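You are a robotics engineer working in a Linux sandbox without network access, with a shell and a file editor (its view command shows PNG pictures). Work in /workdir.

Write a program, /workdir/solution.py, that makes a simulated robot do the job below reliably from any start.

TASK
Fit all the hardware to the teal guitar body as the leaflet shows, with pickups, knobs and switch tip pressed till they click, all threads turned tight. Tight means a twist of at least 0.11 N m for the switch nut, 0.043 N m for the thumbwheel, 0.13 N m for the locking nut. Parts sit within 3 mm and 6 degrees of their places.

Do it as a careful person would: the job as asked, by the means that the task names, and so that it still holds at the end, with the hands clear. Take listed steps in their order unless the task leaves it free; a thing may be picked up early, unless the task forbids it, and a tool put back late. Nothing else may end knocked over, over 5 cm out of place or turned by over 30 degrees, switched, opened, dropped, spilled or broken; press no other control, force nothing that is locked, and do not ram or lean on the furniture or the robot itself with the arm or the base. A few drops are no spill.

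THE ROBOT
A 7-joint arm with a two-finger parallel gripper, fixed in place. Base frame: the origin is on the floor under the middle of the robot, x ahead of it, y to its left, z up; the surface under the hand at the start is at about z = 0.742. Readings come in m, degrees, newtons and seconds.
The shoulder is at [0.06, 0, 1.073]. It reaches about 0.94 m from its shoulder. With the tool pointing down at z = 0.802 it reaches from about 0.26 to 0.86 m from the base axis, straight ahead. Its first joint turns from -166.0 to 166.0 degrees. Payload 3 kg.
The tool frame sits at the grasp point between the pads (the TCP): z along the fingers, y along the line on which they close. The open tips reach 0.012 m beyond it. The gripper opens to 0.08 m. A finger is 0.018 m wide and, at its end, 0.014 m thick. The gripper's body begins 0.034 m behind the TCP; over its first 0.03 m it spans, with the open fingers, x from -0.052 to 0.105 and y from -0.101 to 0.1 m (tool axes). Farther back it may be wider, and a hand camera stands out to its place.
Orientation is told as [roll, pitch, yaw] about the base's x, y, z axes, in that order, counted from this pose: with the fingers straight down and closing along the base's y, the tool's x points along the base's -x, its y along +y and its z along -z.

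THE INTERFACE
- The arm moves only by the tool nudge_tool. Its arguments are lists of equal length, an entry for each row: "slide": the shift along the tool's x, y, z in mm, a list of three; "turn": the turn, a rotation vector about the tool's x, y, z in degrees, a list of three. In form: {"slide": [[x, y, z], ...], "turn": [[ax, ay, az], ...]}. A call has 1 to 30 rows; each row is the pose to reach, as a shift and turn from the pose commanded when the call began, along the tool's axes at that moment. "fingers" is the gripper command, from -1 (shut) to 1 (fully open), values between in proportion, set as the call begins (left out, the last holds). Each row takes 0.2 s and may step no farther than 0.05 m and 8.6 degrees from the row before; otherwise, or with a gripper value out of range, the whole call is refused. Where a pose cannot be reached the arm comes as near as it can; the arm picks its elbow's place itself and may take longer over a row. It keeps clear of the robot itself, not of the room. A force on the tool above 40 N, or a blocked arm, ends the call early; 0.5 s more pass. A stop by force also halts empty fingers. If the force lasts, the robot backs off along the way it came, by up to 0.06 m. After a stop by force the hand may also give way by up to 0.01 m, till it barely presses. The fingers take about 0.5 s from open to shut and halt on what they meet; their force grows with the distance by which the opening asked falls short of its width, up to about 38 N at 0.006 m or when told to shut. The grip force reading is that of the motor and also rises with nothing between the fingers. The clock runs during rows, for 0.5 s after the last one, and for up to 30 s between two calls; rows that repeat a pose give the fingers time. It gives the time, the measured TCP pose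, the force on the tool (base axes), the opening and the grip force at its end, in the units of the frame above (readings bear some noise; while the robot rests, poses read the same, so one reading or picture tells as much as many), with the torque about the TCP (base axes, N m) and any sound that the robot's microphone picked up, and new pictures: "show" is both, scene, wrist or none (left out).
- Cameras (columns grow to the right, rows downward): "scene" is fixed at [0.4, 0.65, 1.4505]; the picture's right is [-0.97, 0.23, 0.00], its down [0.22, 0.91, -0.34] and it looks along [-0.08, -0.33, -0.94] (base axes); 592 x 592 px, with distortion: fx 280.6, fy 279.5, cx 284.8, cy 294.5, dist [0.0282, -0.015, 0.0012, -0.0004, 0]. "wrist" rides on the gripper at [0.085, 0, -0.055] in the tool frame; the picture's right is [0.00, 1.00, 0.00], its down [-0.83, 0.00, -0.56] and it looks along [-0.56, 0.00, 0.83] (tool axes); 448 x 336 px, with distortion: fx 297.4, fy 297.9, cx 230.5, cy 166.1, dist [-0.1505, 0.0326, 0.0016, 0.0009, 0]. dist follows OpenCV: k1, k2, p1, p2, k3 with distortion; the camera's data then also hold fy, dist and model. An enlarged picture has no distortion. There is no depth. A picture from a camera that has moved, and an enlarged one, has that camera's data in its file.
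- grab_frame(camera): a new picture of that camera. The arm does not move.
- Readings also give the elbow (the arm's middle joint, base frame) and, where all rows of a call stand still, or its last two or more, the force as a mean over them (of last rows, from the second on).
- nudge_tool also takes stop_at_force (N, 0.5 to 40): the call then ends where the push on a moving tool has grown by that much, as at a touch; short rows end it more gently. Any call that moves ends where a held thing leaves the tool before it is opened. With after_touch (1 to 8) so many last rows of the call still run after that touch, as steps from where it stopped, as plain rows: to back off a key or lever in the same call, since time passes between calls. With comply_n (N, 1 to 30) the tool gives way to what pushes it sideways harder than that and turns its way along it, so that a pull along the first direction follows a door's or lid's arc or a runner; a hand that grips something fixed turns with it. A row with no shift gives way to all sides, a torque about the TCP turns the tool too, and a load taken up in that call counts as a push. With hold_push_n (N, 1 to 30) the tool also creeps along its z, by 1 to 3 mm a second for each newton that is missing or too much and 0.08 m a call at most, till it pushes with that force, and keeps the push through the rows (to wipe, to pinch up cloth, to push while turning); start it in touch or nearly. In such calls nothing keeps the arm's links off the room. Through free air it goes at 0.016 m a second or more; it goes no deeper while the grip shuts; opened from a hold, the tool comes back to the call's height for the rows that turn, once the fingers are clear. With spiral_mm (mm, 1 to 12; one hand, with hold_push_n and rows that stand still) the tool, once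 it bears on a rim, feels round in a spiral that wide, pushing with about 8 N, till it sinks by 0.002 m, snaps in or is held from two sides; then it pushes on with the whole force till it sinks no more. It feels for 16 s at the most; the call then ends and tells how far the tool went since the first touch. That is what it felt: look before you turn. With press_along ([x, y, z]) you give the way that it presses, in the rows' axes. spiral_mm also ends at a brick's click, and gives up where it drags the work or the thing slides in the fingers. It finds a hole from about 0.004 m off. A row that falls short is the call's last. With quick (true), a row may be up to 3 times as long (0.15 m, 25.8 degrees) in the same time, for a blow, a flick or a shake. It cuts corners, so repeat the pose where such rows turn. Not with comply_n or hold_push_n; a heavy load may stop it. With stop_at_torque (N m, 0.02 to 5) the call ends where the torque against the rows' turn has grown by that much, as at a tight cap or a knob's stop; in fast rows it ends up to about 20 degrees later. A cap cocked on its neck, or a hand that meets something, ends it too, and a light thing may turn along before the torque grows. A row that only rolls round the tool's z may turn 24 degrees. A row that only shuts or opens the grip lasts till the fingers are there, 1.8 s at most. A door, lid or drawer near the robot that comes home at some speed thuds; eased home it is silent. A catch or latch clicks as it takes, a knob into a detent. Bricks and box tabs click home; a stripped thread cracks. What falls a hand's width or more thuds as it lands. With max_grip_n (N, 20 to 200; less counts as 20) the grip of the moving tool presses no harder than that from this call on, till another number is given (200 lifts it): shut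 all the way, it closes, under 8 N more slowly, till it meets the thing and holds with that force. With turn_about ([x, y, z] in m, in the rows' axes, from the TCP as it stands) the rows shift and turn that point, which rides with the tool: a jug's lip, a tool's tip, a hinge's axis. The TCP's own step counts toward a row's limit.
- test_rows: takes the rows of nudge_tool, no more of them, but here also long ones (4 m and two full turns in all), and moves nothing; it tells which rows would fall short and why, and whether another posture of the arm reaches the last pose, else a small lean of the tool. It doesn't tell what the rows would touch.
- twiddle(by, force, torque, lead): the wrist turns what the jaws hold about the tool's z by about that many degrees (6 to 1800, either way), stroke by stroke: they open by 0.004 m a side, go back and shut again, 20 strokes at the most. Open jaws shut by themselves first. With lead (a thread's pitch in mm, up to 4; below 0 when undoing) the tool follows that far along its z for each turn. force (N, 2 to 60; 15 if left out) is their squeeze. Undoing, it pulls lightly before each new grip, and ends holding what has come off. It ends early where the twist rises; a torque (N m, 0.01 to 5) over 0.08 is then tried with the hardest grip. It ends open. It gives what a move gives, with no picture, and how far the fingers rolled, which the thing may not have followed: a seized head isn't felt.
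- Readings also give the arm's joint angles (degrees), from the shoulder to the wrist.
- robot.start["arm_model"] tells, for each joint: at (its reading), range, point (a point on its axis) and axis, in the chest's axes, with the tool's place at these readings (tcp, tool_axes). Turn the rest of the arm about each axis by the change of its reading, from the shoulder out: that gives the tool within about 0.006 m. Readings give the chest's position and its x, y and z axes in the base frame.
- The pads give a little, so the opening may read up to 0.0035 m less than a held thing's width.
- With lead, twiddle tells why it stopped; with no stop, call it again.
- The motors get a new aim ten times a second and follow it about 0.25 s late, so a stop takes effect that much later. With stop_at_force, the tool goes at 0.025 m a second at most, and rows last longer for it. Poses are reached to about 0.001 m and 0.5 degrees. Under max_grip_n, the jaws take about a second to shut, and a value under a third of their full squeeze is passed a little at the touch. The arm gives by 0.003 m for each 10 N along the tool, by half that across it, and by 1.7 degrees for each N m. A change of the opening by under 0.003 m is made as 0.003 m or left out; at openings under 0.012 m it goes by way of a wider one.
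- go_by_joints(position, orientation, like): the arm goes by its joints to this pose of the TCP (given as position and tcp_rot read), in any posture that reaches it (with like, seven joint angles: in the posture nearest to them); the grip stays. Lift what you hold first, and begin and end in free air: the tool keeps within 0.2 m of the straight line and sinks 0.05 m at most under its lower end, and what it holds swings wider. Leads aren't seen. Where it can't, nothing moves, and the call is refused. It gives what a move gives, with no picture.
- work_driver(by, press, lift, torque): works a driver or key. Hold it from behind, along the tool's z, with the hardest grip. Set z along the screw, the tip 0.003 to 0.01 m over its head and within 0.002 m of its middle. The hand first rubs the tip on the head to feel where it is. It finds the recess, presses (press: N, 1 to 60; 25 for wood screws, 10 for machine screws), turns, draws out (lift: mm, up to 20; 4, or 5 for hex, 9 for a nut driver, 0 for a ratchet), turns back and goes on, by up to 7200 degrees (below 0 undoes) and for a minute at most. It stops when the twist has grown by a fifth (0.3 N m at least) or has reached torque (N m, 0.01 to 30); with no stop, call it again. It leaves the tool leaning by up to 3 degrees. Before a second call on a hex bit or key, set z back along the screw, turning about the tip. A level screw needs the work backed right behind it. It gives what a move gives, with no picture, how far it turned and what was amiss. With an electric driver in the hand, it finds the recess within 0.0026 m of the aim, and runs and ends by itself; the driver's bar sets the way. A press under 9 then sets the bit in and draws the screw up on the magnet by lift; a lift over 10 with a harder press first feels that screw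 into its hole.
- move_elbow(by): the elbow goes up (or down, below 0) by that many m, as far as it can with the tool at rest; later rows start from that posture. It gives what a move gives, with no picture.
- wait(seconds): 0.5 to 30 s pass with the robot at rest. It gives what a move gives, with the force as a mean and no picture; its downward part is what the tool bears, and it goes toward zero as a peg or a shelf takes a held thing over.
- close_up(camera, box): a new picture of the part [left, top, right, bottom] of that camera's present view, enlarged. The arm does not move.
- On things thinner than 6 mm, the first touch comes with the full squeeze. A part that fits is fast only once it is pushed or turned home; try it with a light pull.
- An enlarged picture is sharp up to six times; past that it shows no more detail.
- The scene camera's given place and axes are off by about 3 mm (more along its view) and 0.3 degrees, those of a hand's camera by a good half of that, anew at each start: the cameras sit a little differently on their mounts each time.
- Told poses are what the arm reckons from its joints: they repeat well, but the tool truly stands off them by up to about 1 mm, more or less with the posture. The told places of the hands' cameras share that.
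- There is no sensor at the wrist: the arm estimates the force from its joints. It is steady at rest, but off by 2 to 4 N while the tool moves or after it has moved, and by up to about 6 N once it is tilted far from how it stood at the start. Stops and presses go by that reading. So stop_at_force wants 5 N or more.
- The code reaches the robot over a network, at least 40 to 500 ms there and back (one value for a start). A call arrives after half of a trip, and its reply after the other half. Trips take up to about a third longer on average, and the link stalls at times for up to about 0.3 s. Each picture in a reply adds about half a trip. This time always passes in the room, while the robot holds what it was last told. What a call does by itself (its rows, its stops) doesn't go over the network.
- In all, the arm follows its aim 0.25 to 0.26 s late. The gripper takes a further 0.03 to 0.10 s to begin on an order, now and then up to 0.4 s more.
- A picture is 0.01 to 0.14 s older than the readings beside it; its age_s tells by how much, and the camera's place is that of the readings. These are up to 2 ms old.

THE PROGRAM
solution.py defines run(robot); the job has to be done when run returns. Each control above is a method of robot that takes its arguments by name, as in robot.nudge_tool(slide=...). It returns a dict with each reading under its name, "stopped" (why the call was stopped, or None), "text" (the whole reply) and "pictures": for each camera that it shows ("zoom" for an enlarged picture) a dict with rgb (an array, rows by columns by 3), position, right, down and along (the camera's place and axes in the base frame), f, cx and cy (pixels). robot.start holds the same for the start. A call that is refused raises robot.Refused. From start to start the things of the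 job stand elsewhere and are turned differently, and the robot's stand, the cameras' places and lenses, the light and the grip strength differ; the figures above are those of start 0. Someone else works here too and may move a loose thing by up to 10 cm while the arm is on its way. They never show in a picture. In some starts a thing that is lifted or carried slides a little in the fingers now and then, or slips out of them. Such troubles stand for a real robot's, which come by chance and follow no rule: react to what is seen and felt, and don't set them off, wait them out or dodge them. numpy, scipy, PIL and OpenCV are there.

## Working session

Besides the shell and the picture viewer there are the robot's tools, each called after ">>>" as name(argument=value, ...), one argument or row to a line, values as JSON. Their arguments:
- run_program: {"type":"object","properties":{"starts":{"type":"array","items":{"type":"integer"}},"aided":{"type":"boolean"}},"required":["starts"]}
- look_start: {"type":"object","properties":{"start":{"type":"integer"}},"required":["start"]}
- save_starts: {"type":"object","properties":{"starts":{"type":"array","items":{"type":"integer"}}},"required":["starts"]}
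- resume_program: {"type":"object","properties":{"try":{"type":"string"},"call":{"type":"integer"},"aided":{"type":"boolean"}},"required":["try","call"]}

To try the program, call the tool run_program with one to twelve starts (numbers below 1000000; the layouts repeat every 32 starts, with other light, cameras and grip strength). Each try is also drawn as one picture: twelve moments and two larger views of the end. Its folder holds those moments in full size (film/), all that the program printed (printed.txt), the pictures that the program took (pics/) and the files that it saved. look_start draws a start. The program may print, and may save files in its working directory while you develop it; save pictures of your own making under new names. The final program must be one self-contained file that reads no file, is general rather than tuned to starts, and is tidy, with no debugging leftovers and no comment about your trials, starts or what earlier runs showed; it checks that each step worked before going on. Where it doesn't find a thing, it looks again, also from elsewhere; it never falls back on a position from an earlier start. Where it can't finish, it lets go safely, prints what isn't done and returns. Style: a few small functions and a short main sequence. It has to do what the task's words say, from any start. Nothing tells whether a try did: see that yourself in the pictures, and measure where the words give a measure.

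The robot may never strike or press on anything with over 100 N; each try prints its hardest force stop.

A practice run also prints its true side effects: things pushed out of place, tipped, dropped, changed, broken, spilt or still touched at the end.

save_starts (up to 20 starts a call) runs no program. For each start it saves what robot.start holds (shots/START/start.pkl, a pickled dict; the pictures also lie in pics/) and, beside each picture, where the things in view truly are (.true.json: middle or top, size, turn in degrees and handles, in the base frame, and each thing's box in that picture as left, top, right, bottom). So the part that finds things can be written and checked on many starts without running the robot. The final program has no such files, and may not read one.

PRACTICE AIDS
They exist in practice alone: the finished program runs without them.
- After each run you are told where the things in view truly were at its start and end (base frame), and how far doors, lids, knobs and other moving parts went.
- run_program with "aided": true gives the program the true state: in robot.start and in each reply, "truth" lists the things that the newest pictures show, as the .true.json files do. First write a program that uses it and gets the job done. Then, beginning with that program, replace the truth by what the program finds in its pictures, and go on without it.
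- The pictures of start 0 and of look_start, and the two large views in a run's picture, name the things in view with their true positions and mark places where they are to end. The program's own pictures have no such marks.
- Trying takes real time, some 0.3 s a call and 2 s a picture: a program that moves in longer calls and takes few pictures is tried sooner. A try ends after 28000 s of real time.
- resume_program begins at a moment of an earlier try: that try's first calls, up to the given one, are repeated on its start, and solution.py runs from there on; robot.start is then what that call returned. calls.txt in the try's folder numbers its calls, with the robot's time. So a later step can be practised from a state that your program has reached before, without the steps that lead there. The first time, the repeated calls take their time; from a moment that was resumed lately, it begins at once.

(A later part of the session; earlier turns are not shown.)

```bash
cd /workdir/src; wc -l *.py; cat f_arm.py g_bench.py
```

```text
   87 a_geo.py
  209 b_shape.py
   72 c_job.py
  176 d_fit.py
  117 e_find.py
  150 f_arm.py
  228 g_bench.py
  222 h_look.py
  280 i_grasp.py
  178 j_fit.py
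 1719 total


# ---------------------------------------------------------------- the arm

LENS = pose((85, 0, -55), np.array([[0, 1, 0], [-0.8273, 0, -0.5618], [-0.5618, 0, 0.8273]]).T)
PALM = np.r_[grid((-22, 0, 22), np.linspace(-101, 101, 21), [-34]),
             grid((-31, 31), np.linspace(-101, 101, 11), (-60, -90, -120)),
             grid((-52, -40), (-40, -20, 0, 20, 40), (-43, -85)),
             grid((40, 60, 80, 97), (-16, 0, 16), [-46]), grid([107], (-16, 0, 16), (-70, -90)),
             grid((-50, 50), (-50, 50), (-160, -220))]


def finger_points(inner, outer):
    """Points on the fingers, over the way their pads sweep between two openings."""
    side = np.r_[grid(np.linspace(-8, 8, 6), np.linspace(inner / 2 + 1, outer / 2 + 13, 8), [12]),
                 grid((-9, 9), np.linspace(inner / 2, outer / 2 + 14, 7), (9, -4)),
                 grid((-9, 0, 9), [outer / 2 + 14], [4]), grid((-9, 0, 9), [outer / 2 + 22], [-12]),
                 grid((-9, 0, 9), [outer / 2 + 28], [-22])]
    return np.r_[side, side * (1, -1, 1)]


class Arm:
    """The robot's controls, with poses told in a frame of choice."""

    def __init__(self, robot):
        start = robot.start
        self.robot, self.optics = robot, start["pictures"]["wrist"]
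        self.origin, self.mount, self.clicks = pose(), LENS, 0
        self.shoulder = (start["chest position"] + np.dot(start["arm_model"]["point"][0], start["chest axes"])) * 1000
        self.note(start)

    def note(self, reply):
        rotation = Rotation.from_euler("xyz", reply["tcp_rot"], degrees=True).as_matrix() @ DOWN
        self.tool = inverse(self.origin) @ pose(np.array(reply["position"]) * 1000, rotation)
        self.width, (swivel, roll, self.wrist) = reply["grip_width"] * 1000, reply["joint angles"][2::2]
        self.wound_up = abs(swivel) > 40 or abs(roll) > 120
        self.stopped, heard = reply["stopped"] or "", str(reply.get("heard"))
        self.clicks += heard.count("click") + heard.count("snap") - heard.count("pop")

    def rebase(self, frame):
        """Tell poses in this frame from now on."""
        back = inverse(frame)
        self.origin, self.tool, self.shoulder = self.origin @ frame, back @ self.tool, apply(back, self.shoulder)

    def posture(self, tool, wrist=-45.0):
        """Position, lean and yaw of a tool pose, the yaw unwrapped for a last joint near this angle."""
        lean = swing(-Z, tool[:3, 2])
        yaw, azimuth = heading(-(turn(-lean) @ tool[:3, 0])), heading(tool[:3, 3] - self.shoulder)
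        return np.r_[tool[:3, 3], lean, azimuth - wrist + wrapped(yaw - azimuth + wrist)]

    def joints(self, tool):
        """For a tool pose with the elbow straight up: the wrist's distance from the shoulder and its three angles."""
        fingers = tool[:3, 2]
        forearm = knuckle = tool[:3, 3] - 207 * fingers - self.shoulder
        for _ in range(4):
            crank = unit(forearm - fingers * (forearm @ fingers))
            wrist = knuckle - 88 * crank
            stretch, side = np.linalg.norm(wrist), unit((-wrist[1], wrist[0], 0))
            droop = np.arccos(min((stretch ** 2 + 393 ** 2 - 327 ** 2) / (2 * stretch * 393), 1)) + 0.211
            forearm = np.cos(droop) * wrist + np.sin(droop) * np.cross(side, wrist)
        twist = self.posture(tool)[6] - heading(tool[:3, 3] - self.shoulder)
        return (stretch, heading((fingers @ unit(np.cross(side, forearm)), fingers @ side)), angle(forearm, fingers),
                wrapped(heading((-crank @ tool[:3, 0], crank @ tool[:3, 1])) + twist) - twist)

    def overreach(self, tool):
        """By how much a pose is too far, too near or too twisted for the arm; below 0 where it is none of these."""
        stretch, roll, bend, spin = self.joints(tool)
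        return max(stretch - 711, 280 - stretch, min(abs(roll) - 105, 50), 2 * (8 - bend), 2 * (abs(spin + 45) - 155))

    def path(self, goals, pace):
        """Poses in small steps from the present one through the goals."""
        poses, start = [], self.posture(self.tool, self.wrist)
        for end in map(self.posture, goals):
            span = end - start
            count = int(max(np.linalg.norm(span[:3]) / pace, (np.linalg.norm(span[3:6]) + abs(span[6])) / 8)) + 1
            poses += [pose(q[:3], turn(q[3:6]) @ upright(q[6])) for q in np.linspace(start, end, count + 1)[1:]]
            start = end
        return poses

    def rows(self, poses, opening=None, **options):
        if opening is not None:
            options["fingers"] = float(np.clip(opening / 40 - 1, -1, 1))
        steps = [inverse(self.tool) @ step for step in poses]
        self.note(self.robot.nudge_tool(slide=[step[:3, 3].tolist() for step in steps],
                                        turn=[turn_vector(step[:3, :3]).tolist() for step in steps], **options))

    def move(self, *goals, pace=45.0, rest=1, **options):
        """Go through these poses, so many millimetres a row; tells whether the last was reached."""
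        poses = self.path(goals, pace)
        poses += poses[-1:] * rest
        for first in range(0, len(poses), 28):
            rows = poses[first:first + 28]
            self.rows(rows if near(self.tool, rows[0], 49, 8.5) else [poses[first - 1]] + rows, **options)
            if self.stopped:
                self.note(self.robot.wait(seconds=0.5))  # the hand may still spring back after a stop
                return False
            if not near(self.tool, rows[-1], 1.2, 1):
                self.rows([self.tool])
            if not near(self.tool, rows[-1], 25, 6):
                return False
        return near(self.tool, goals[-1], 4, 3)

    def rise(self, by, **options):
        return self.move(shifted(self.tool, Z * by), **{"pace": 12, "rest": 0, **options})

    def perch(self):
        """A pose high over the body in which the arm is at ease."""
        ahead = unit((np.array([60, 0, 0]) - self.shoulder) * (1, 1, 0))
        return pose(self.shoulder * (1, 1, 0) + 540 * ahead + 150 * Z, upright(heading(ahead)))

    def unwind(self):
        """Go by the joints to the perch, with the elbow straight above the line of the arm."""
        goal = self.origin @ self.perch()
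        azimuth, angles = heading(goal[:3, 3]), Rotation.from_matrix(goal[:3, :3] @ DOWN).as_euler("xyz", degrees=True)
        self.note(self.robot.go_by_joints(position=(goal[:3, 3] / 1000).tolist(), orientation=angles.tolist(),
                                          like=[azimuth, 15, 0, 125, 0, 40, wrapped(azimuth - angles[2])]))

    def feel(self):
        """Feel round for the hole under a part that has landed on a rim, then take the push off."""
        self.rows([self.tool], hold_push_n=10, spiral_mm=2.5)
        self.rows([shifted(self.tool, Z * 3)])

    def grip(self, opening):
        self.rows([self.tool], opening)

    def roll(self, by, sink, opening):
        """Set the fingers, then turn the upright tool clockwise about its axis as it sinks."""
        start, count = self.tool, int(abs(by) / 23) + 1
        shares = np.r_[0, 0, np.linspace(0, 1, count + 1)]
        self.rows([start @ pose(Z * sink * share, turn(Z * by * share)) for share in shares], opening)

    def shoot(self, points, screens=()):
        """An enlarged picture that takes in these points."""
        local = apply(inverse(self.tool @ self.mount), points)
        rays, lens = np.clip(local[:, :2] / np.maximum(local[:, 2:], 1), -1, 1), self.optics
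        bend = np.polyval([lens["dist"][1], lens["dist"][0], 1], np.minimum((rays ** 2).sum(1, keepdims=True), 1.5))
        spots, size = (lens["cx"], lens["cy"]) + lens["f"] * rays * bend, np.array(lens["rgb"].shape[1::-1])
        low = np.clip(spots.min(0), 0, size - 40)
        box = np.r_[low, np.clip(spots.max(0), low + 40, size)]
        picture = self.robot.close_up(camera="wrist", box=box.tolist())["pictures"]["zoom"]
        axes = self.origin[:3, :3].T @ np.c_[picture["right"], picture["down"], picture["along"]]
        tool = pose(self.tool[:3, 3], Rotation.from_matrix(axes @ LENS[:3, :3].T).as_matrix())
        flanks = self.width / 2 + np.array([-1, 30])
        fingers = [apply(tool, grid((-10, 10), flanks * side, (13, -37))) for side in (-1, 1)]
        return View(picture, tool @ self.mount, fingers + list(screens))

    def shoot_hand(self, points):
        """The same for points in the tool's frame, and told in that frame."""
        view = self.shoot(apply(self.tool, points))
        return View(dict(rgb=view.rgb, f=view.f, cx=view.centre[0], cy=view.centre[1]), self.mount)


# ---------------------------------------------------------------- the bench and moving about over it

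MAP_CORNER, MAP_CELL, MAP_SIZE = np.array([-720.0, -380.0]), 2.0, (720, 380)
CAUTION = (20, 3, 0.4)  # the cost of each millimetre that the hand dips into a thing, and into two margins round it


class Part:
    """A piece of hardware, where it was last seen, and the grasps that have failed on it."""

    def __init__(self, name, frame, score):
        self.name, self.kind, self.shape = name, KINDS[name], KINDS[name].shape
        self.frame, self.score, self.failed, self.cocked = frame, score, [], False

    def covers(self, points, margin):
        return self.shape.distance(apply(inverse(self.frame), points)) < margin

    def overlaps(self, other):
        gap = np.linalg.norm(self.frame[:2, 3] - other.frame[:2, 3])
        return gap < 7 or gap < 110 and any(
            a.covers(apply(b.frame, b.shape.inner * 0.8), 0.5).any() for a, b in ((self, other), (other, self)))

    @property
    def lowest(self):
        return apply(self.frame, self.shape.points)[:, 2].min()

    @property
    def tilt(self):
        return angle(self.frame[:3, 2], Z)


def map_cells(points):
    cells = np.round((points[..., :2] - MAP_CORNER) / MAP_CELL).astype(int)
    return tuple(np.moveaxis(np.clip(cells, 0, np.subtract(MAP_SIZE, 1)), -1, 0))


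def sheet(frame, columns, rows):
    """Points all over a leaflet that stands at this pose, with a small margin."""
    across, up = grid(np.linspace(-213, 213, columns), np.linspace(0, 1.02, rows)).T
    return apply(frame, np.c_[across, 114 * up - 4, 283 * up])


def ground_heights():
    """The heights of the table with the bare body on it."""
    heights = np.full(MAP_SIZE, TABLE, np.float32)
    cv2.fillPoly(heights, [np.int32(np.c_[map_cells(OUTLINE)[::-1]])], 0)
    for seat in CAVITIES:
        (left, right), (front, back) = map_cells(seat.shape.box(pose(seat.spot), 0)[[0, -1]])
        heights[left + 1:right, front + 1:back] = CAVITY_FLOOR
    return heights


def furnished_heights(leaflets):
    """The same with the body's pegs and the furniture."""
    heights = ground_heights()
    for xs, ys, top in KEEP_OUT:
        (left, right), (front, back) = map_cells(np.c_[xs, ys])
        area = heights[left:right + 1, front:back + 1]
        np.maximum(area, top, out=area)
    pegs = [seat.shape.points + seat.spot for seat in POSTS + STUDS + POTS + [SWITCH]]
    for points in pegs + [sheet(frame, 320, 90) for frame in leaflets]:
        np.maximum.at(heights, map_cells(points), points[:, 2])
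    return heights


class Relief:
    """A height map of things that the hand must not touch."""

    def __init__(self, heights, clouds):
        heights = heights.copy()
        for points in clouds:
            np.maximum.at(heights, map_cells(points), points[:, 2])
        self.maps = [cv2.dilate(heights, cv2.getStructuringElement(cv2.MORPH_ELLIPSE, (k, k))) for k in (1, 3, 9)]

    def depths(self, points):
        """How deep the points dip into the map as it is, a little widened, and widened further."""
        cells = map_cells(points)
        return np.maximum([(heights[cells] - points[..., 2]).max() for heights in self.maps], 0)

    def risk(self, points):
        return self.depths(points) @ CAUTION


class Bench:
    """What is known of the work: the parts, the measured seats and the things in the way."""

    def __init__(self, robot):
        self.arm, self.clutter = Arm(robot), np.zeros((0, 3))
        self.loose, self.fitted, self.seats, self.leads, self.boards = [], [], {}, {}, {}
        self.cast, self.creep, self.load = np.zeros(3), np.zeros(3), None
        self.place_leaflet(pose(LEAFLET_SPOTS[0]))

    def place_leaflet(self, frame):
        leaflets = frame, pose(LEAFLET_SPOTS[1])
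        self.leaflet, self.heights = frame, furnished_heights(leaflets)
        self.screens = [sheet(leaflet, 9, 7) for leaflet in leaflets]

    def behind_leaflet(self, points):
        """Which points lie in the empty nooks behind the leaflet's two sides."""
        x, y, z = apply(inverse(self.leaflet), points).T
        return (np.abs(np.abs(x) - 193) < 33) & (z > 8) & (y > z * 114 / 283 + 11) & (y < 124)

    def sunk(self, points):
        """Whether any of these points lies clearly under the top of the table, a board or the body."""
        heights = cv2.erode(Relief(ground_heights(), self.boards.values()).maps[0], np.ones((7, 7)))
        return (heights[map_cells(points)] - points[:, 2]).max() > 4

    def missing(self):
        """How many parts of each kind are still to be fitted."""
        return collections.Counter(step.name for step in STEPS) - collections.Counter(p.name for p in self.fitted)

    def likely(self, name):
        """The loose parts of this name, the surest first."""
        return sorted((part for part in self.loose if part.name == name), key=lambda part: -part.score)

    def relief(self, without=None, floor=TABLE):
        loose = [part for name, count in self.missing().items() for part in self.likely(name)[:count]]
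        parts = [part for part in loose + self.fitted if part is not without and part.score > 0.3]
        clouds = [apply(part.frame, part.shape.points) for part in parts] + list(self.boards.values())
        return Relief(np.maximum(self.heights, floor), clouds)

    def unknowns(self, without):
        """The relief of whatever else shows edges in the pictures: pegs, rails, parts not made out."""
        return Relief(np.full(MAP_SIZE, TABLE), [self.clutter[~without.covers(self.clutter, 4)]])

    def lose(self, part, place):
        """Forget a part that is not where it was taken to be, and keep the place as a lead."""
        self.loose = [other for other in self.loose if other is not part]
        self.leads.setdefault(part.name, []).append(place[:2])


def route(bench, goal, opening):
    """The simplest way to a pose that keeps the hand and its load clear, and whether it is tight all the same."""
    arm, relief = bench.arm, bench.relief(floor=-20)
    hand = np.r_[PALM, finger_points(0, arm.width), finger_points(opening, opening)]
    if bench.load:
        hand = np.r_[hand, apply(bench.load.frame, bench.load.shape.points[::7])]

    def raised(tool, level, front):
        return pose((tool[0, 3], min(tool[1, 3], front), max(tool[2, 3], level)), tool[:3, :3])

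    options = []
    for level, front in [(None, None)] + [(z, y) for z in (20, 55, 85, 130) for y in (np.inf, 90, 0)]:
        way = [goal] if level is None else [raised(arm.tool, level, np.inf), raised(arm.tool, level, front),
                                            raised(goal, level, front), raised(goal, level, np.inf), goal]
        poses = arm.path(way, 14)
        depths = np.array([relief.depths(apply(tool, hand) - Z * 8) for tool in poses])
        strain = sum(np.clip(arm.overreach(tool), 0, 20) for tool in poses)
        cost = np.minimum(depths, 20).sum(0) @ CAUTION + 2 * strain + len(options)
        options.append((cost, way, (depths > (12, 60, 60)).any()))
        if options[-1][0] < len(options):
            break
    return min(options, key=lambda option: option[0])[1:]


def travel(bench, goal, **options):
    """Go to a pose, slowly where the way is tight, and by way of the perch if it fails; tells whether it got there."""
    arm = bench.arm
    if arm.wound_up and not bench.load:
        unwind(bench)
    for attempt in range(2):
        way, tight = route(bench, goal, options.get("opening", arm.width))
        guard = dict(stop_at_force=12) if tight or attempt else {}
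        if arm.move(*way, **options, **guard):
            return True
        if not attempt and (not bench.load or holding(bench)):
            unwind(bench)
        else:
            return False


def unwind(bench):
    """Take the hand to the perch and bring the arm's joints back to the middle of their ranges."""
    arm = bench.arm
    way, tight = route(bench, arm.perch(), arm.width)
    if not arm.move(*way, **(dict(stop_at_force=12) if tight else {})) and arm.tool[1, 3] < 130:
        arm.rise(max(110 - arm.tool[2, 3], 0), stop_at_force=12)
    if arm.tool[2, 3] > 70 and arm.tool[1, 3] < 130:
        arm.unwind()


def outlooks(bench, target, distance, slant):
    """For each side from which the camera can look at a target: its bearing, the tool's pose and the awkwardness."""
    relief, hand, gaze = bench.relief(), np.r_[PALM, finger_points(80, 80)], turn(-Y * 28) @ Z
    ways = [(roll, slant, distance) for roll in (0, 40, -40, 80, -80)]
    ways += [(roll, slant + 15, distance) for roll in (0, 60, -60)] + [(roll, slant, distance) for roll in (110, -110)]
    ways += [(roll, lean, away + further) for further in (70, 140) for roll, lean, away in ways if away < 300]
    for side in range(0, 360, 15):
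        for roll, lean, away in ways:
            back, rotation = turn(Z * side) @ turn(Y * lean) @ Z, upright(side + 180 + roll)
            rotation = turn(swing(rotation @ gaze, -back)) @ rotation
            tool = pose(target + back * away - rotation @ LENS[:3, 3], rotation)
            sight = target + np.outer(np.linspace(35, away, 30), back) - Z * 8
            if bench.arm.overreach(tool) < 0 and not relief.depths(np.r_[apply(tool, hand) - Z * 15, sight])[2]:
                yield side, tool, abs(roll) / 5 + lean - slant + abs(wrapped(side + 90)) / 15 + (away - distance) / 3
                break


def viewpoints(bench, target, distance, slant, count):
    """Tool poses from which the camera looks at a target from well-spread sides."""
    arm, options = bench.arm, list(outlooks(bench, target, distance, slant))
    chosen = []

    def merit(option):
        return min([abs(wrapped(option[0] - side)) for side, _, _ in chosen] + [90]) - option[2]

    for _ in range(min(count, len(options))):
        chosen.append(max(options, key=merit))
    for _ in range(len(chosen)):
        chosen.pop(0)
        chosen.append(max(options, key=merit))
    tools = sorted((tool for _, tool, _ in chosen), key=lambda tool: arm.posture(tool)[6])
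    yaw = arm.posture(arm.tool, arm.wrist)[6]
    return min(tools, tools[::-1], key=lambda order: sum(abs(arm.posture(tool)[6] - yaw) for tool in order[:1]))


def photograph(bench, boxes, distance, slant, count):
    """Pictures of these clouds of points from several sides, a list for each side."""
    groups = []
    for tool in viewpoints(bench, np.concatenate(boxes).mean(0), distance, slant, count):
        travel(bench, tool, rest=2, opening=80)
        groups.append([bench.arm.shoot(box, bench.screens) for box in boxes])
    return groups


def close_views(bench, shape, frame, margin, count=2):
    return sum(photograph(bench, [shape.box(frame, margin)], 150 + shape.size[1] / 4, 33, count), [])
```

```bash
cd /workdir/src; cat h_look.py i_grasp.py
```

```text
# ---------------------------------------------------------------- finding the body, the seats and the parts

def teal_patch(picture):
    """How well, and at what pose in the base frame, the body's outline covers teal in a plain picture."""
    axis = np.arange(-1000, 1000, 5.0)
    rays = grid(axis, axis, [BODY_TOP - 6]).reshape(len(axis), -1, 3) - np.array(picture["position"]) * 1000
    rays = rays @ np.c_[picture["right"], picture["down"]] / np.maximum(rays @ picture["along"], 1)[..., None]
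    bend = np.polyval([picture["dist"][1], picture["dist"][0], 1], np.minimum((rays ** 2).sum(-1, keepdims=True), 2.2))
    pixels = np.clip((picture["cx"], picture["cy"]) + picture["f"] * rays * bend, -9, 9999)
    inside = ((pixels > 0) & (pixels < picture["rgb"].shape[1::-1])).all(-1)
    hue, saturation, value = cv2.split(cv2.cvtColor(lookup(picture["rgb"], pixels), cv2.COLOR_RGB2HSV))
    teal = (inside & (hue > 50) & (hue < 93) & (saturation > 45) & (value > 50)).T.astype(np.float32)
    fits = []
    for yaw in range(0, 360, 3):
        corners = np.int32((OUTLINE @ turn(Z * yaw)[:2, :2].T / 5 + 50) * 16)
        body = cv2.fillPoly(np.zeros((101, 101), np.float32), [corners], 1, shift=4)
        rim = cv2.dilate(body, np.ones((9, 9))) - body
        _, score, _, spot = cv2.minMaxLoc(cv2.filter2D(teal, -1, body / body.sum() - 0.7 * rim / rim.sum()))
        fits.append((score, pose((*axis[list(spot)], BODY_TOP), turn(Z * yaw))))
    return best(fits)


def sight_body(arm):
    """The body's rough pose from the scene camera, or else from the hand camera as the arm looks about."""
    start, fits = arm.tool, [teal_patch(arm.robot.start["pictures"]["scene"])]
    for sweep in (-25, 25, -50, 50):
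        if best(fits)[0] > 0.45:
            break
        arm.move(pose(rotation=turn(Z * sweep)) @ start)
        fits += [teal_patch(arm.robot.grab_frame(camera=camera)["pictures"][camera]) for camera in ("scene", "wrist")]
    return best(fits)[1]


def calibrate(bench):
    """Find how the hand camera sits on its mount from a sight of the finger pads against the body."""
    arm, fits = bench.arm, []
    for yaw in (180, 90, 20):
        travel(bench, pose((50, 0, 85), upright(yaw) @ turn(Y * 44)), rest=2, opening=80)
        shape = pads(arm.width)
        views = [arm.shoot_hand(Y * side * (arm.width / 2 + 7) + grid(*[(-14, 14)] * 3)) for side in (-1, 1)]
        seen = slide(shape, pose(), views, (7, 7, 7), 1.0)
        fits.append(refine(shape, seen, views, (1, 0.8) + FINE, (3, 3, 3, 0.02, 0.02, 0.02), pose()))
        if fits[-1][0] > 0.55:
            break
    arm.mount = inverse(best(fits)[1]) @ LENS


def find_body(bench):
    """Make the body's frame the working one, fixed by the two pickup cavities."""
    arm, outlines = bench.arm, Shape(2.0)
    for seat in CAVITIES:
        outlines.add(pose(seat.spot), *seat.shape.edges[::2].transpose(1, 0, 2))
    arm.rebase(sight_body(arm))
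    calibrate(bench)
    for span in (60, 90, 120):
        views = sum(photograph(bench, [outlines.box(pose(), (span - 10, span - 10, 0))], 240 + span, 22, 2), [])
        guesses = [slide(outlines, pose(rotation=turn(Z * yaw)), views, (span, span, 0), 3.0)
                   for yaw in range(-6, 7, 3)]
        support, body = best(refine(outlines, guess, views, (3, 2) + COARSE, FLAT) for guess in guesses)
        if support > 0.45:
            top = apply(body, grid(np.linspace(-110, 60, 18), (-55, 55), [0]))
            bench.cast = np.mean([view.colour(top) for view in views], axis=0) - TEAL
            return arm.rebase(pose(body[:3, 3], turn(Z * heading(body[:3, 0]))))
    raise Trouble("the guitar body was not found")


def find_leaflet(bench):
    """Measure where the leaflet stands, for the hand to keep clear of it."""
    nominal, views = bench.leaflet, []
    for x in (-70, 70, 0):
        travel(bench, pose((x, -90, 200), upright(90) @ turn(Y * -20)), rest=2)
        views.append(bench.arm.shoot(LEAFLET.box(nominal, 40)))
        guesses = [slide(LEAFLET, nominal @ pose(rotation=turn(Z * yaw)), views, (45, 27, 0), 3.0)
                   for yaw in (-3, 0, 3)]
        support, frame = best(refine(LEAFLET, guess, views, (4, 3, 2) + COARSE, FLAT) for guess in guesses)
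        if support > 0.3 and len(views) > 1:
            return bench.place_leaflet(frame)


def measure_seat(bench, seat):
    """Measure from close by where a post, stud, shaft or cavity stands; the body creeps as it is worked on."""
    nominal = pose(seat.spot + bench.creep)
    for count, span in ((2, 3.5), (3, 6), (4, 10)):
        views = close_views(bench, seat.shape, nominal, span + 3.5, count)
        guess = slide(seat.shape, nominal, views, (span, span, 1.5), 0.7)
        support, frame = refine(seat.shape, guess, views, FINE, (3, 3, 1, 0.1, 0.1, 0.1 if seat.shape.round else 1))
        if support > 0.3:
            bench.seats[seat], bench.creep = frame, (frame[:3, 3] - seat.spot) * (1, 1, 0)
        if seat in bench.seats:
            return
    raise Trouble("the next part's place on the body was not found")


def measure_place(bench, step, afresh=False):
    """The pose on the body's top over which a step's part belongs."""
    for seat in step.seats:
        if afresh or seat not in bench.seats:
            measure_seat(bench, seat)
    frames = [bench.seats[seat] for seat in step.seats]
    along = frames[0][:3, 3] - frames[1][:3, 3] if len(frames) == 2 else frames[0][:3, 1]
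    return pose(np.mean(frames, axis=0)[:3, 3], turn(Z * (heading(along) - 90)))


def map_boards(bench, views, centre):
    """Note where a board lies, if it reaches well into this patch."""
    for spot in BOARD_SPOTS:
        if np.abs(spot[:2] - centre).max() < 100:
            guesses = [slide(BOARD, pose(spot, turn(Z * yaw)), views, (60, 90, 0), 4.0) for yaw in range(-12, 13, 3)]
            support, frame = best(refine(BOARD, guess, views, (4, 3, 2) + COARSE, FLAT) for guess in guesses)
            if support > 0.38:
                frame[2, 3] = spot[2]
                bench.boards[spot] = apply(frame, grid(np.arange(-69, 70, 1.4), np.arange(-151, 152, 1.4), [0]))


def make_out(bench, volume, wanted):
    """The missing parts that a volume may hold; a place that one part explains is not tried for another."""
    missing, tries, found = bench.missing(), collections.Counter({wanted: -14}), []
    for _, name, place in ranked((place[0][0], name, place)
                                 for name in missing for place in volume.places(KINDS[name], bench.cast, 40)):
        taken = any(part.score > 0.5 and part.covers(place[0][1][:3, 3], 3) for part in found + bench.fitted)
        if not taken and tries[name] < missing[name] + 6:
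            tries[name] += 1
            score, frame = volume.fit(KINDS[name], bench.cast, place)
            found.append(Part(name, frame, score))
    return [part for part in found if part.score > 0.15
            and -10 < part.lowest - bench.heights[map_cells(part.frame[:3, 3])] < 30]


def survey(bench, centre, wanted=None):
    """Photograph a patch of the bench and bring the parts and obstacles known in it up to date."""
    half, centre = 160, np.clip(centre, (-560, -150), (560, 200))
    if abs(centre[0]) < 270:
        centre[1] = min(centre[1], 90)
    floors = (TABLE, -23, -2) if abs(centre[0]) < 300 else (TABLE,)
    quarters = [grid((-15 * i, half * i), (-15 * j, half * j), (TABLE, floors[-1] + 25)) + (*centre, 0)
                for i in (-1, 1) for j in (-1, 1)]
    groups, found = photograph(bench, quarters, 385, 24, 4), []
    if len(groups) < 2:
        return
    map_boards(bench, sum(groups, []), centre)
    for floor in floors[::-1]:
        volume = Volume(groups, centre, half, floor)
        found += make_out(bench, volume, wanted)
    found += [part for part in bench.loose if np.abs(part.frame[:2, 3] - centre).max() > half - 60]
    bench.loose = []
    for part in sorted(found, key=lambda part: -part.score):
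        rivals = [other for other in bench.loose if other.score > 0.42 or other.name == part.name] + bench.fitted
        if len(bench.likely(part.name)) < (12 if part.name == wanted else 6) and not any(map(part.overlaps, rivals)):
            bench.loose.append(part)
    bench.clutter = np.concatenate([points[(np.abs(points[:, :2] - centre).max(1) < half - 25) == fresh]
                                    for points, fresh in ((bench.clutter, False), (volume.ridges(), True))])


def fit_closely(bench, part, views):
    """The best fit of a part near its supposed pose; the worse it fits, the more poses are tried."""
    kind, shape = part.kind, part.shape

    def settle(guess):
        return refine(shape, slide(shape, guess, views, (4, 4, 3), 1.0), views, COARSE[2:], FREE, judge=evenly)

    def polish(fit):
        frame = refine(shape, fit[1], views, FINE, FREE)[1]
        support = refine(shape, frame, views, (0.3, 0.25, 0.25), FREE, judge=evenly)[0]
        support *= 0.75 if bench.sunk(apply(frame, shape.points)) else 1
        return support * likeness(kind, [frame], views, bench.cast)[0] ** 0.3, frame

    fits = [polish(settle(part.frame))]
    if fits[0][0] < 0.6:
        floor = max(part.lowest - 11, TABLE)
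        volume = Volume([[view] for view in views], part.frame[:2, 3], shape.size[1] / 2 + 25, floor)
        fits += [polish(volume.fit(kind, bench.cast, place)) for place in volume.places(kind, bench.cast, 16)[:2]]
    if best(fits)[0] < 0.45:
        fits += map(polish, ranked(map(settle, attitudes(shape, best(fits)[1])))[:4])
    return best(fits)


def mistaken(bench, part, views):
    """Whether a missing part of the same colour fits the pictures better; if so, that one is noted in this place."""
    for twin in (Part(name, part.frame, 0) for name in bench.missing() if name != part.name):
        if twin.kind.colour == part.kind.colour and twin.shape.round == part.shape.round:
            twin.score, twin.frame = fit_closely(bench, twin, views)
            if twin.score > max(part.score, 0.42):
                bench.loose.append(twin)
                return True
    return False


def inspect(bench, part):
    """Measure a part from close by; tells whether it is there."""
    views = close_views(bench, part.shape, part.frame, 12, 2 if part.tilt < 15 and part.score > 0.4 else 3)
    if len(views) < 2:
        return False
    part.score, frame = fit_closely(bench, part, views)
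    if part.score < 0.3 or apply(frame, part.shape.points)[:, 2].min() < TABLE - 4:
        return False
    part.frame = right_way_up(part.kind, frame, views)
    return part.score > 0.6 or part not in bench.loose or not mistaken(bench, part, views)


def locate(bench, name):
    """A loose part of this name, measured from close by; the search widens until one is found."""
    patches, refuted = list(PATCHES[:4] * bool(bench.fitted) + PATCHES[4:]), []
    for _ in range(90):
        part = next((part for part in bench.likely(name)
                     if sum(apart(part.frame, frame) < 15 for frame in refuted) < 2), None)
        promising = part is not None and part.score > 0.4
        if bench.leads.get(name) and not promising:
            survey(bench, bench.leads[name].pop(), name)
        elif part:
            if inspect(bench, part):
                return part
            refuted += [part.frame] * (1 if promising else 2)
            bench.loose.remove(part)
            if promising:
                bench.lose(part, part.frame[:3, 3])
        elif patches:
            survey(bench, patches.pop(0), name)
        else:
            break
    raise Trouble(f"no {name} was found")


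# ---------------------------------------------------------------- picking up and setting down

MOST_LEAN = 48
PAD_SWEEP = grid((-6, -2, 2, 6), np.arange(-45, 45, 0.75), (-2, 4, 7, 9.6))


def laid(rotation, up):
    """A long part's axes, renamed so that z is whichever of its four long sides faces most nearly this way."""
    return max((rotation @ turn(Y * roll) for roll in (0, 90, 180, 270)), key=lambda axes: axes[:, 2] @ up)


def grasp_options(part):
    """Tool poses that would grasp a part, and what is awkward about each, the least awkward first."""
    size = part.shape.size
    if part.shape.round:
        axes = turn(Z * heading(part.frame[:3, 2])) @ turn(Y * part.tilt)
        spins, slides = [(spin, 0) for spin in range(0, 360, 10)], (0, -3, 3, -6, 6)
    else:
        axes, slides = laid(part.frame[:3, :3], Z), np.array([0, -0.15, 0.15, -0.3, 0.3]) * size[1]
        spins = [(90 + spin + skew, abs(skew) + spin % 180 / 2)
                 for spin in range(0, 360, 90 if size[1] < 70 else 180) for skew in (0, -12, 12, -24, 24)]
    spin, pitch, roll = grid(range(len(spins)), range(-176, 180, 8), (0, -9, 9, -18, 18, -27, 27)).T
    spin, skew = np.array(spins)[spin].T
    rotations = axes @ Rotation.from_euler("ZYX", np.c_[spin, 180 + pitch, roll], degrees=True).as_matrix()
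    lean = np.degrees(np.arccos(np.clip(-rotations[:, 2, 2], -1, 1)))
    left_over = np.maximum(np.abs(pitch) - MOST_LEAN, 0)
    topples = left_over > np.degrees(np.arctan2(size[0], size[2])) - 12
    awkward = 0.25 * lean + 1.5 * np.abs(roll) + skew + 0.5 * left_over + 30 * topples
    options = [(awkward[k] + 2 * abs(extra) + 0.5 * abs(along) + 25 * bool(along or pitch[k]), k, along, extra)
               for k in np.nonzero(lean < 50)[0] for along in slides
               for extra in (0, -1.5, 1.2, *(-4.5, -9)[:int(size[2] / 12)])]
    for cost, k, along, extra in sorted(options):
        depth = extra + (min(part.kind.lift, 9) if pitch[k] and part.shape.round else part.kind.lift)
        spot = part.frame[:3, 3] + along * (rotations[k][:, 0] if part.shape.round else axes[:, 1])
        yield cost, pose(spot - rotations[k][:, 2] * depth, rotations[k])


def in_fingers(part, tool):
    """The pose in the tool's frame that a part takes as the pads close on it."""
    held = inverse(tool) @ part.frame
    if part.shape.round:
        align = swing(held[:3, 2], held[:3, 2] * (1, 0, 1))
    else:
        across = held[:3, np.abs(held[1, :3]).argmax()]
        align = swing(across, Y * np.sign(across[1]))
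    return pose(held[:3, 3] * (1, 0, 1), turn(align) @ held[:3, :3])


def standing(up):
    """The tool's rotation that brings a direction in its frame as near to the vertical as the hand can lean."""
    lean = swing(upright(180) @ up, Z)
    return turn(unit(lean) * min(np.linalg.norm(lean), MOST_LEAN)) @ upright(180)


def breadth(part, held):
    """The size of the part's main block along the line on which the fingers close, were it held like this."""
    (_, core, radius, low, high), line = part.shape.blocks[0], np.abs(held[1, :3])
    return 2 * (core @ line[:2] + radius * np.hypot(*line[:2])) + (high - low) * line[2]


def pinch(part, tool):
    """Where along their way the two pads would meet a part, or None if they would miss its flanks."""
    held, back = in_fingers(part, tool), inverse(part.frame) @ tool
    swept = apply(back, PAD_SWEEP)
    inside = part.shape.distance(swept) < 0.3
    if inside.any() and np.ptp(swept[inside] @ held[1, :3]) > 0.96 * breadth(part, held) - 1:
        return PAD_SWEEP[inside, 1].min(), PAD_SWEEP[inside, 1].max()


def plan_grasp(bench, part):
    """The least awkward grasp that is within reach and clear of other things: its cost, pose and opening."""
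    arm, relief, clutter, plans = bench.arm, bench.relief(part), bench.unknowns(part), [(400, None, None)]
    cloud = apply(part.frame, part.shape.points[::5])
    floor = part.lowest + min(part.kind.lift + part.shape.size[2] / 2 - 12.2, 0.5)
    for cost, tool in grasp_options(part):
        if cost > plans[-1][0]:
            break
        palm = relief.risk(apply(tool, np.r_[PALM, PALM[::3] - Z * 25]))
        if cost + palm > plans[-1][0]:
            continue
        strain = arm.overreach(tool)
        cost += 0.3 * max(strain + 20, 0) + 20 * sum(near(tool, failed, 8, 25) for failed in part.failed)
        flanks = cost + palm < plans[-1][0] and strain < 0 and pinch(part, tool)
        local = apply(inverse(tool), cloud)
        if not flanks or np.ptp(flanks) > 72 or local[:, 2].min() < -28:
            continue
        tool, width = tool @ pose(Y * np.mean(flanks)), np.ptp(flanks)
        fingers = apply(tool, finger_points(width - 2, width + 7))
        cost += palm + relief.risk(np.r_[fingers, fingers[::3] - tool[:3, 2] * 25])
        cost += np.minimum(clutter.depths(fingers), 6) @ (1.5, 1, 0.4) + 8 * max(floor - fingers[:, 2].min(), 0)
        cost += 0.005 * abs(arm.posture(tool)[6] - 90)
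        if part.shape.round and part.tilt > 50:
            down = standing(part.frame[:3, 2] @ tool[:3, :3])[2]
            cost += 4 * max((local @ down).min() - (finger_points(0, 0) @ down).min(), 0)
        if cost < plans[-1][0]:
            plans.append((cost, tool, width + 7))
    return plans[-1]


def holding(bench):
    """Whether the fingers still hold the load; if they don't, it is noted as lost here."""
    arm, part = bench.arm, bench.load
    if part and arm.width < 0.6 * breadth(part, part.frame):
        bench.lose(part, arm.tool[:3, 3])
        bench.load = None
    return bench.load is not None


def release(bench):
    arm, part = bench.arm, bench.load
    part.frame, part.score, part.failed, bench.load = arm.tool @ part.frame, 1, [], None
    arm.grip(arm.width + 8)


def pick(bench, part, tool, opening):
    """Grasp a part and lift it; tells whether it came."""
    arm = bench.arm
    part.failed.append(tool)
    if not travel(bench, tool @ pose(-Z * 35), opening=opening):
        return False
    if arm.move(tool @ pose(-Z * 12), pace=10, stop_at_force=9) or apart(arm.tool, tool) < 14:
        arm.move(tool, pace=3, stop_at_force=8) or arm.move(tool, pace=1, stop_at_force=8)
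    if pinch(part, arm.tool @ pose(Z * 1.6)):
        held = in_fingers(part, arm.tool)
        arm.grip(0)
        if breadth(part, held) - 4 < arm.width < opening - 4:
            bench.loose.remove(part)
            bench.clutter = bench.clutter[~part.covers(bench.clutter, 4)]
            part.cocked = not near(arm.tool @ held, part.frame, np.inf, 7)
            part.frame, bench.load = held, part
            arm.rise(35)
            return holding(bench)
        arm.grip(opening)
    arm.move(tool @ pose(-Z * 35), pace=12)
    return False


def measure_load(bench):
    """Look how the load sits between the fingers."""
    part, fits = bench.load, []
    view = bench.arm.shoot_hand(part.shape.box(part.frame, 6))
    for pitch in (0, -12, 12, -25, 25):
        guess = pose(part.frame[:3, 3], turn(Y * pitch) @ part.frame[:3, :3])
        guess = slide(part.shape, guess, [view], (4.5, 0, 4.5), 0.6)
        support, frame = refine(part.shape, guess, [view], FINE, (2, 0.3, 2, 2, 8, 2), part.frame)
        fits.append((support - 0.01 * apart(frame, part.frame) - 0.002 * angle(frame[:3, 2], part.frame[:3, 2]), frame))
    part.frame = best(fits + [(0.2, part.frame)])[1]


def held_plainly(part):
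    """Whether the load sits upright and centred in the fingers, ready to be fitted."""
    (along, _, depth), square = part.frame[:3, 3], part.shape.round or abs(part.frame[1, 0]) > 0.9
    return (square and not part.cocked and angle(part.frame[:3, 2], -Z) < 10
            and abs(along) < 2 + part.shape.size[1] / 15 and -2.5 < depth - part.kind.lift < 4)


def resting_pose(bench, yaw):
    """The tool pose that stands the load on the free place, as upright as the hand can lean."""
    part = bench.load
    up = part.frame[:3, 2] if part.shape.round else laid(part.frame[:3, :3], -Z)[:, 2]
    rotation = turn(Z * yaw) @ standing(up)
    lowest = (np.r_[apply(part.frame, part.shape.points), finger_points(*[bench.arm.width] * 2)] @ rotation[2]).min()
    return pose(REST - rotation @ part.frame[:3, 3] * (1, 1, 0) - Z * lowest, rotation)


def set_down(bench):
    """Put the load down on the free place of the body's top."""
    arm, part, relief = bench.arm, bench.load, bench.relief()
    hand = np.r_[PALM, finger_points(arm.width, arm.width + 8), apply(part.frame, part.shape.inner)]

    def cost(yaw):
        tool = resting_pose(bench, yaw)
        strain = arm.overreach(tool)
        return relief.depths(apply(tool, hand)) @ (20, 3, 1) + abs(yaw) / 60 + 1000 * (strain > 0) + max(strain + 40, 0)

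    yaw = min(range(-180, 180, 15), key=cost)
    arrived = travel(bench, shifted(resting_pose(bench, yaw), Z * 30))
    if not holding(bench):
        return
    if arrived:
        measure_load(bench)
        arm.move(shifted(resting_pose(bench, yaw), Z * 7), pace=8)
    arm.move(shifted(arm.tool, -Z * (15 if arrived else arm.tool[2, 3] - TABLE)), pace=1.5, stop_at_force=6)
    release(bench)
    arm.rise(40)
    if arrived and part.tilt < 45:
        part.frame = pose(REST + Z * part.shape.size[2] / 2, turn(swing(part.frame[:3, 2], Z)) @ part.frame[:3, :3])
    bench.loose.append(part)


def touch_down(bench, tool, opening, aside=0.0):
    """Come down on something with the fingertips, expecting it at this pose; tells whether it was felt."""
    return (travel(bench, shifted(tool, Z * 25 + aside), opening=opening)
            and bench.arm.move(shifted(tool, Z * 7 + aside), shifted(tool, Z * 6), pace=6, stop_at_force=9)
            and not bench.arm.move(shifted(tool, -Z * 6), pace=1, stop_at_force=6))


def fingertip_poses(spot):
    """Tool poses that set the tip of one wide-open finger on a spot."""
    for yaw, pitch, roll, side in grid(range(0, 360, 10), range(-40, 41, 4), (0, 8, 16), (-1, 1)):
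        rotation = upright(yaw) @ turn(Y * pitch) @ turn(X * roll * side)
        tip = np.array([0, 47 * side, 12]) + (8, 6, 0) * np.sign(-rotation[2].round(2))
        yield pose(spot - rotation @ tip, rotation)


def plan_drag(bench, part):
    """The least awkward way to draw a part toward open ground: its cost, the tool's pose and the pull."""
    relief, clutter, hand = bench.relief(part), bench.unknowns(part), np.r_[PALM, finger_points(80, 80)]
    cloud = apply(part.frame, part.shape.points[::3])
    top = np.r_[part.frame[:2, 3], cloud[:, 2].max()]
    ground = REST if part.lowest > CAVITY_FLOOR else np.array([np.copysign(320, top[0]), 60, 0])

    def hindrance(pull):
        swept = np.concatenate([cloud + Z * 2 + pull * share for share in np.linspace(0.2, 1, 5)])
        gain = np.linalg.norm((top - ground)[:2]) - np.linalg.norm((top + pull - ground)[:2])
        return 3 * relief.depths(swept)[0] + 1.5 * clutter.depths(swept)[0] + np.linalg.norm(pull) - gain

    def awkwardness(tool, pull=X, shares=(0,)):
        points = apply(tool, hand)
        swept = np.concatenate([points + shift for shift in grid(shares, (0, 7)) @ (pull, Z)])
        swept = swept[~bench.behind_leaflet(swept)]
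        return (relief.risk(swept) + 1.5 * clutter.depths(swept)[0] + angle(tool[:3, 2], -Z)
                + 5 * max(bench.arm.overreach(tool) + 15, 0))

    def whole(cost, pull, tool):
        return cost + awkwardness(tool, pull, (0, 0.33, 0.67)) + relief.risk(apply(tool, hand) + pull), tool, pull

    tools = sorted(fingertip_poses(top), key=awkwardness)[:60]
    pulls = [turn(Z * yaw) @ X * length for yaw in range(0, 360, 15) for length in (45, 70)]
    pulls = sorted(((hindrance(pull), pull) for pull in pulls), key=lambda option: option[0])[:24]
    return min((whole(*option, tool) for option in pulls for tool in tools), key=lambda plan: plan[0])


def drag(bench, part):
    """Draw a part toward open ground with the tip of one finger on its top, if the hand has room for that."""
    arm, (cost, tool, pull) = bench.arm, plan_drag(bench, part)
    if cost > 400:
        return
    if touch_down(bench, tool, 80, pull):
        start = arm.tool
        arm.move(shifted(start, -Z * 2.5), shifted(start, pull - Z * 2.5), pace=4, stop_at_force=20)
        part.frame, part.failed = shifted(part.frame, (arm.tool - start)[:3, 3] * (1, 1, 0)), []
    if apart(arm.tool, tool) < 100:
        arm.move(shifted(arm.tool, Z * 6), shifted(tool, pull + Z * 7), pace=12)
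    arm.rise(25)


def topple(bench, part):
    """Roll a long part that lies on its side over its lower edge, with the fingertips on the edge above it."""
    arm, (_, core, radius, low, high) = bench.arm, part.shape.blocks[0]
    ahead = unit(np.cross(part.frame[:3, 1], Z))
    ahead *= -np.copysign(1, ahead @ part.frame[:3, 2])
    corners = apply(part.frame, grid((-core[0] - radius, core[0] + radius), [0], (low, high)))
    edge, axis = corners[(corners @ (ahead - Z)).argmax()], np.cross(Z, ahead)
    lever, rotation = Z * np.ptp(corners[:, 2]) - ahead * 3, upright(heading(ahead) % 180)
    if touch_down(bench, pose(edge + lever + ahead * 7.5 + Z * 12, rotation), 30):
        arm.move(*(shifted(arm.tool, turn(axis * tip) @ lever - lever - Z) for tip in range(0, 61, 10)), pace=3)
        part.frame = pose(edge - ahead * 4, turn(axis * 90)) @ shifted(part.frame, -edge)
    arm.rise(35)


def fetch(bench, name):
    """Get a part into a plain grasp, by way of open ground and the free place if it lies badly."""
    patience = 150
    for _ in range(14):
        part = locate(bench, name)
        if not part.shape.round and part.tilt > 55 and np.linalg.norm((part.frame[:3, 3] - REST)[:2]) < 14:
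            topple(bench, part)
            continue
        cost, tool, opening = plan_grasp(bench, part)
        if tool is None or cost + 30 * len(part.failed) > patience:
            drag(bench, part)
            patience += 40
        elif pick(bench, part, tool, opening):
            if held_plainly(part):
                return part
            set_down(bench)
    raise Trouble(f"the {name} could not be picked up")
```

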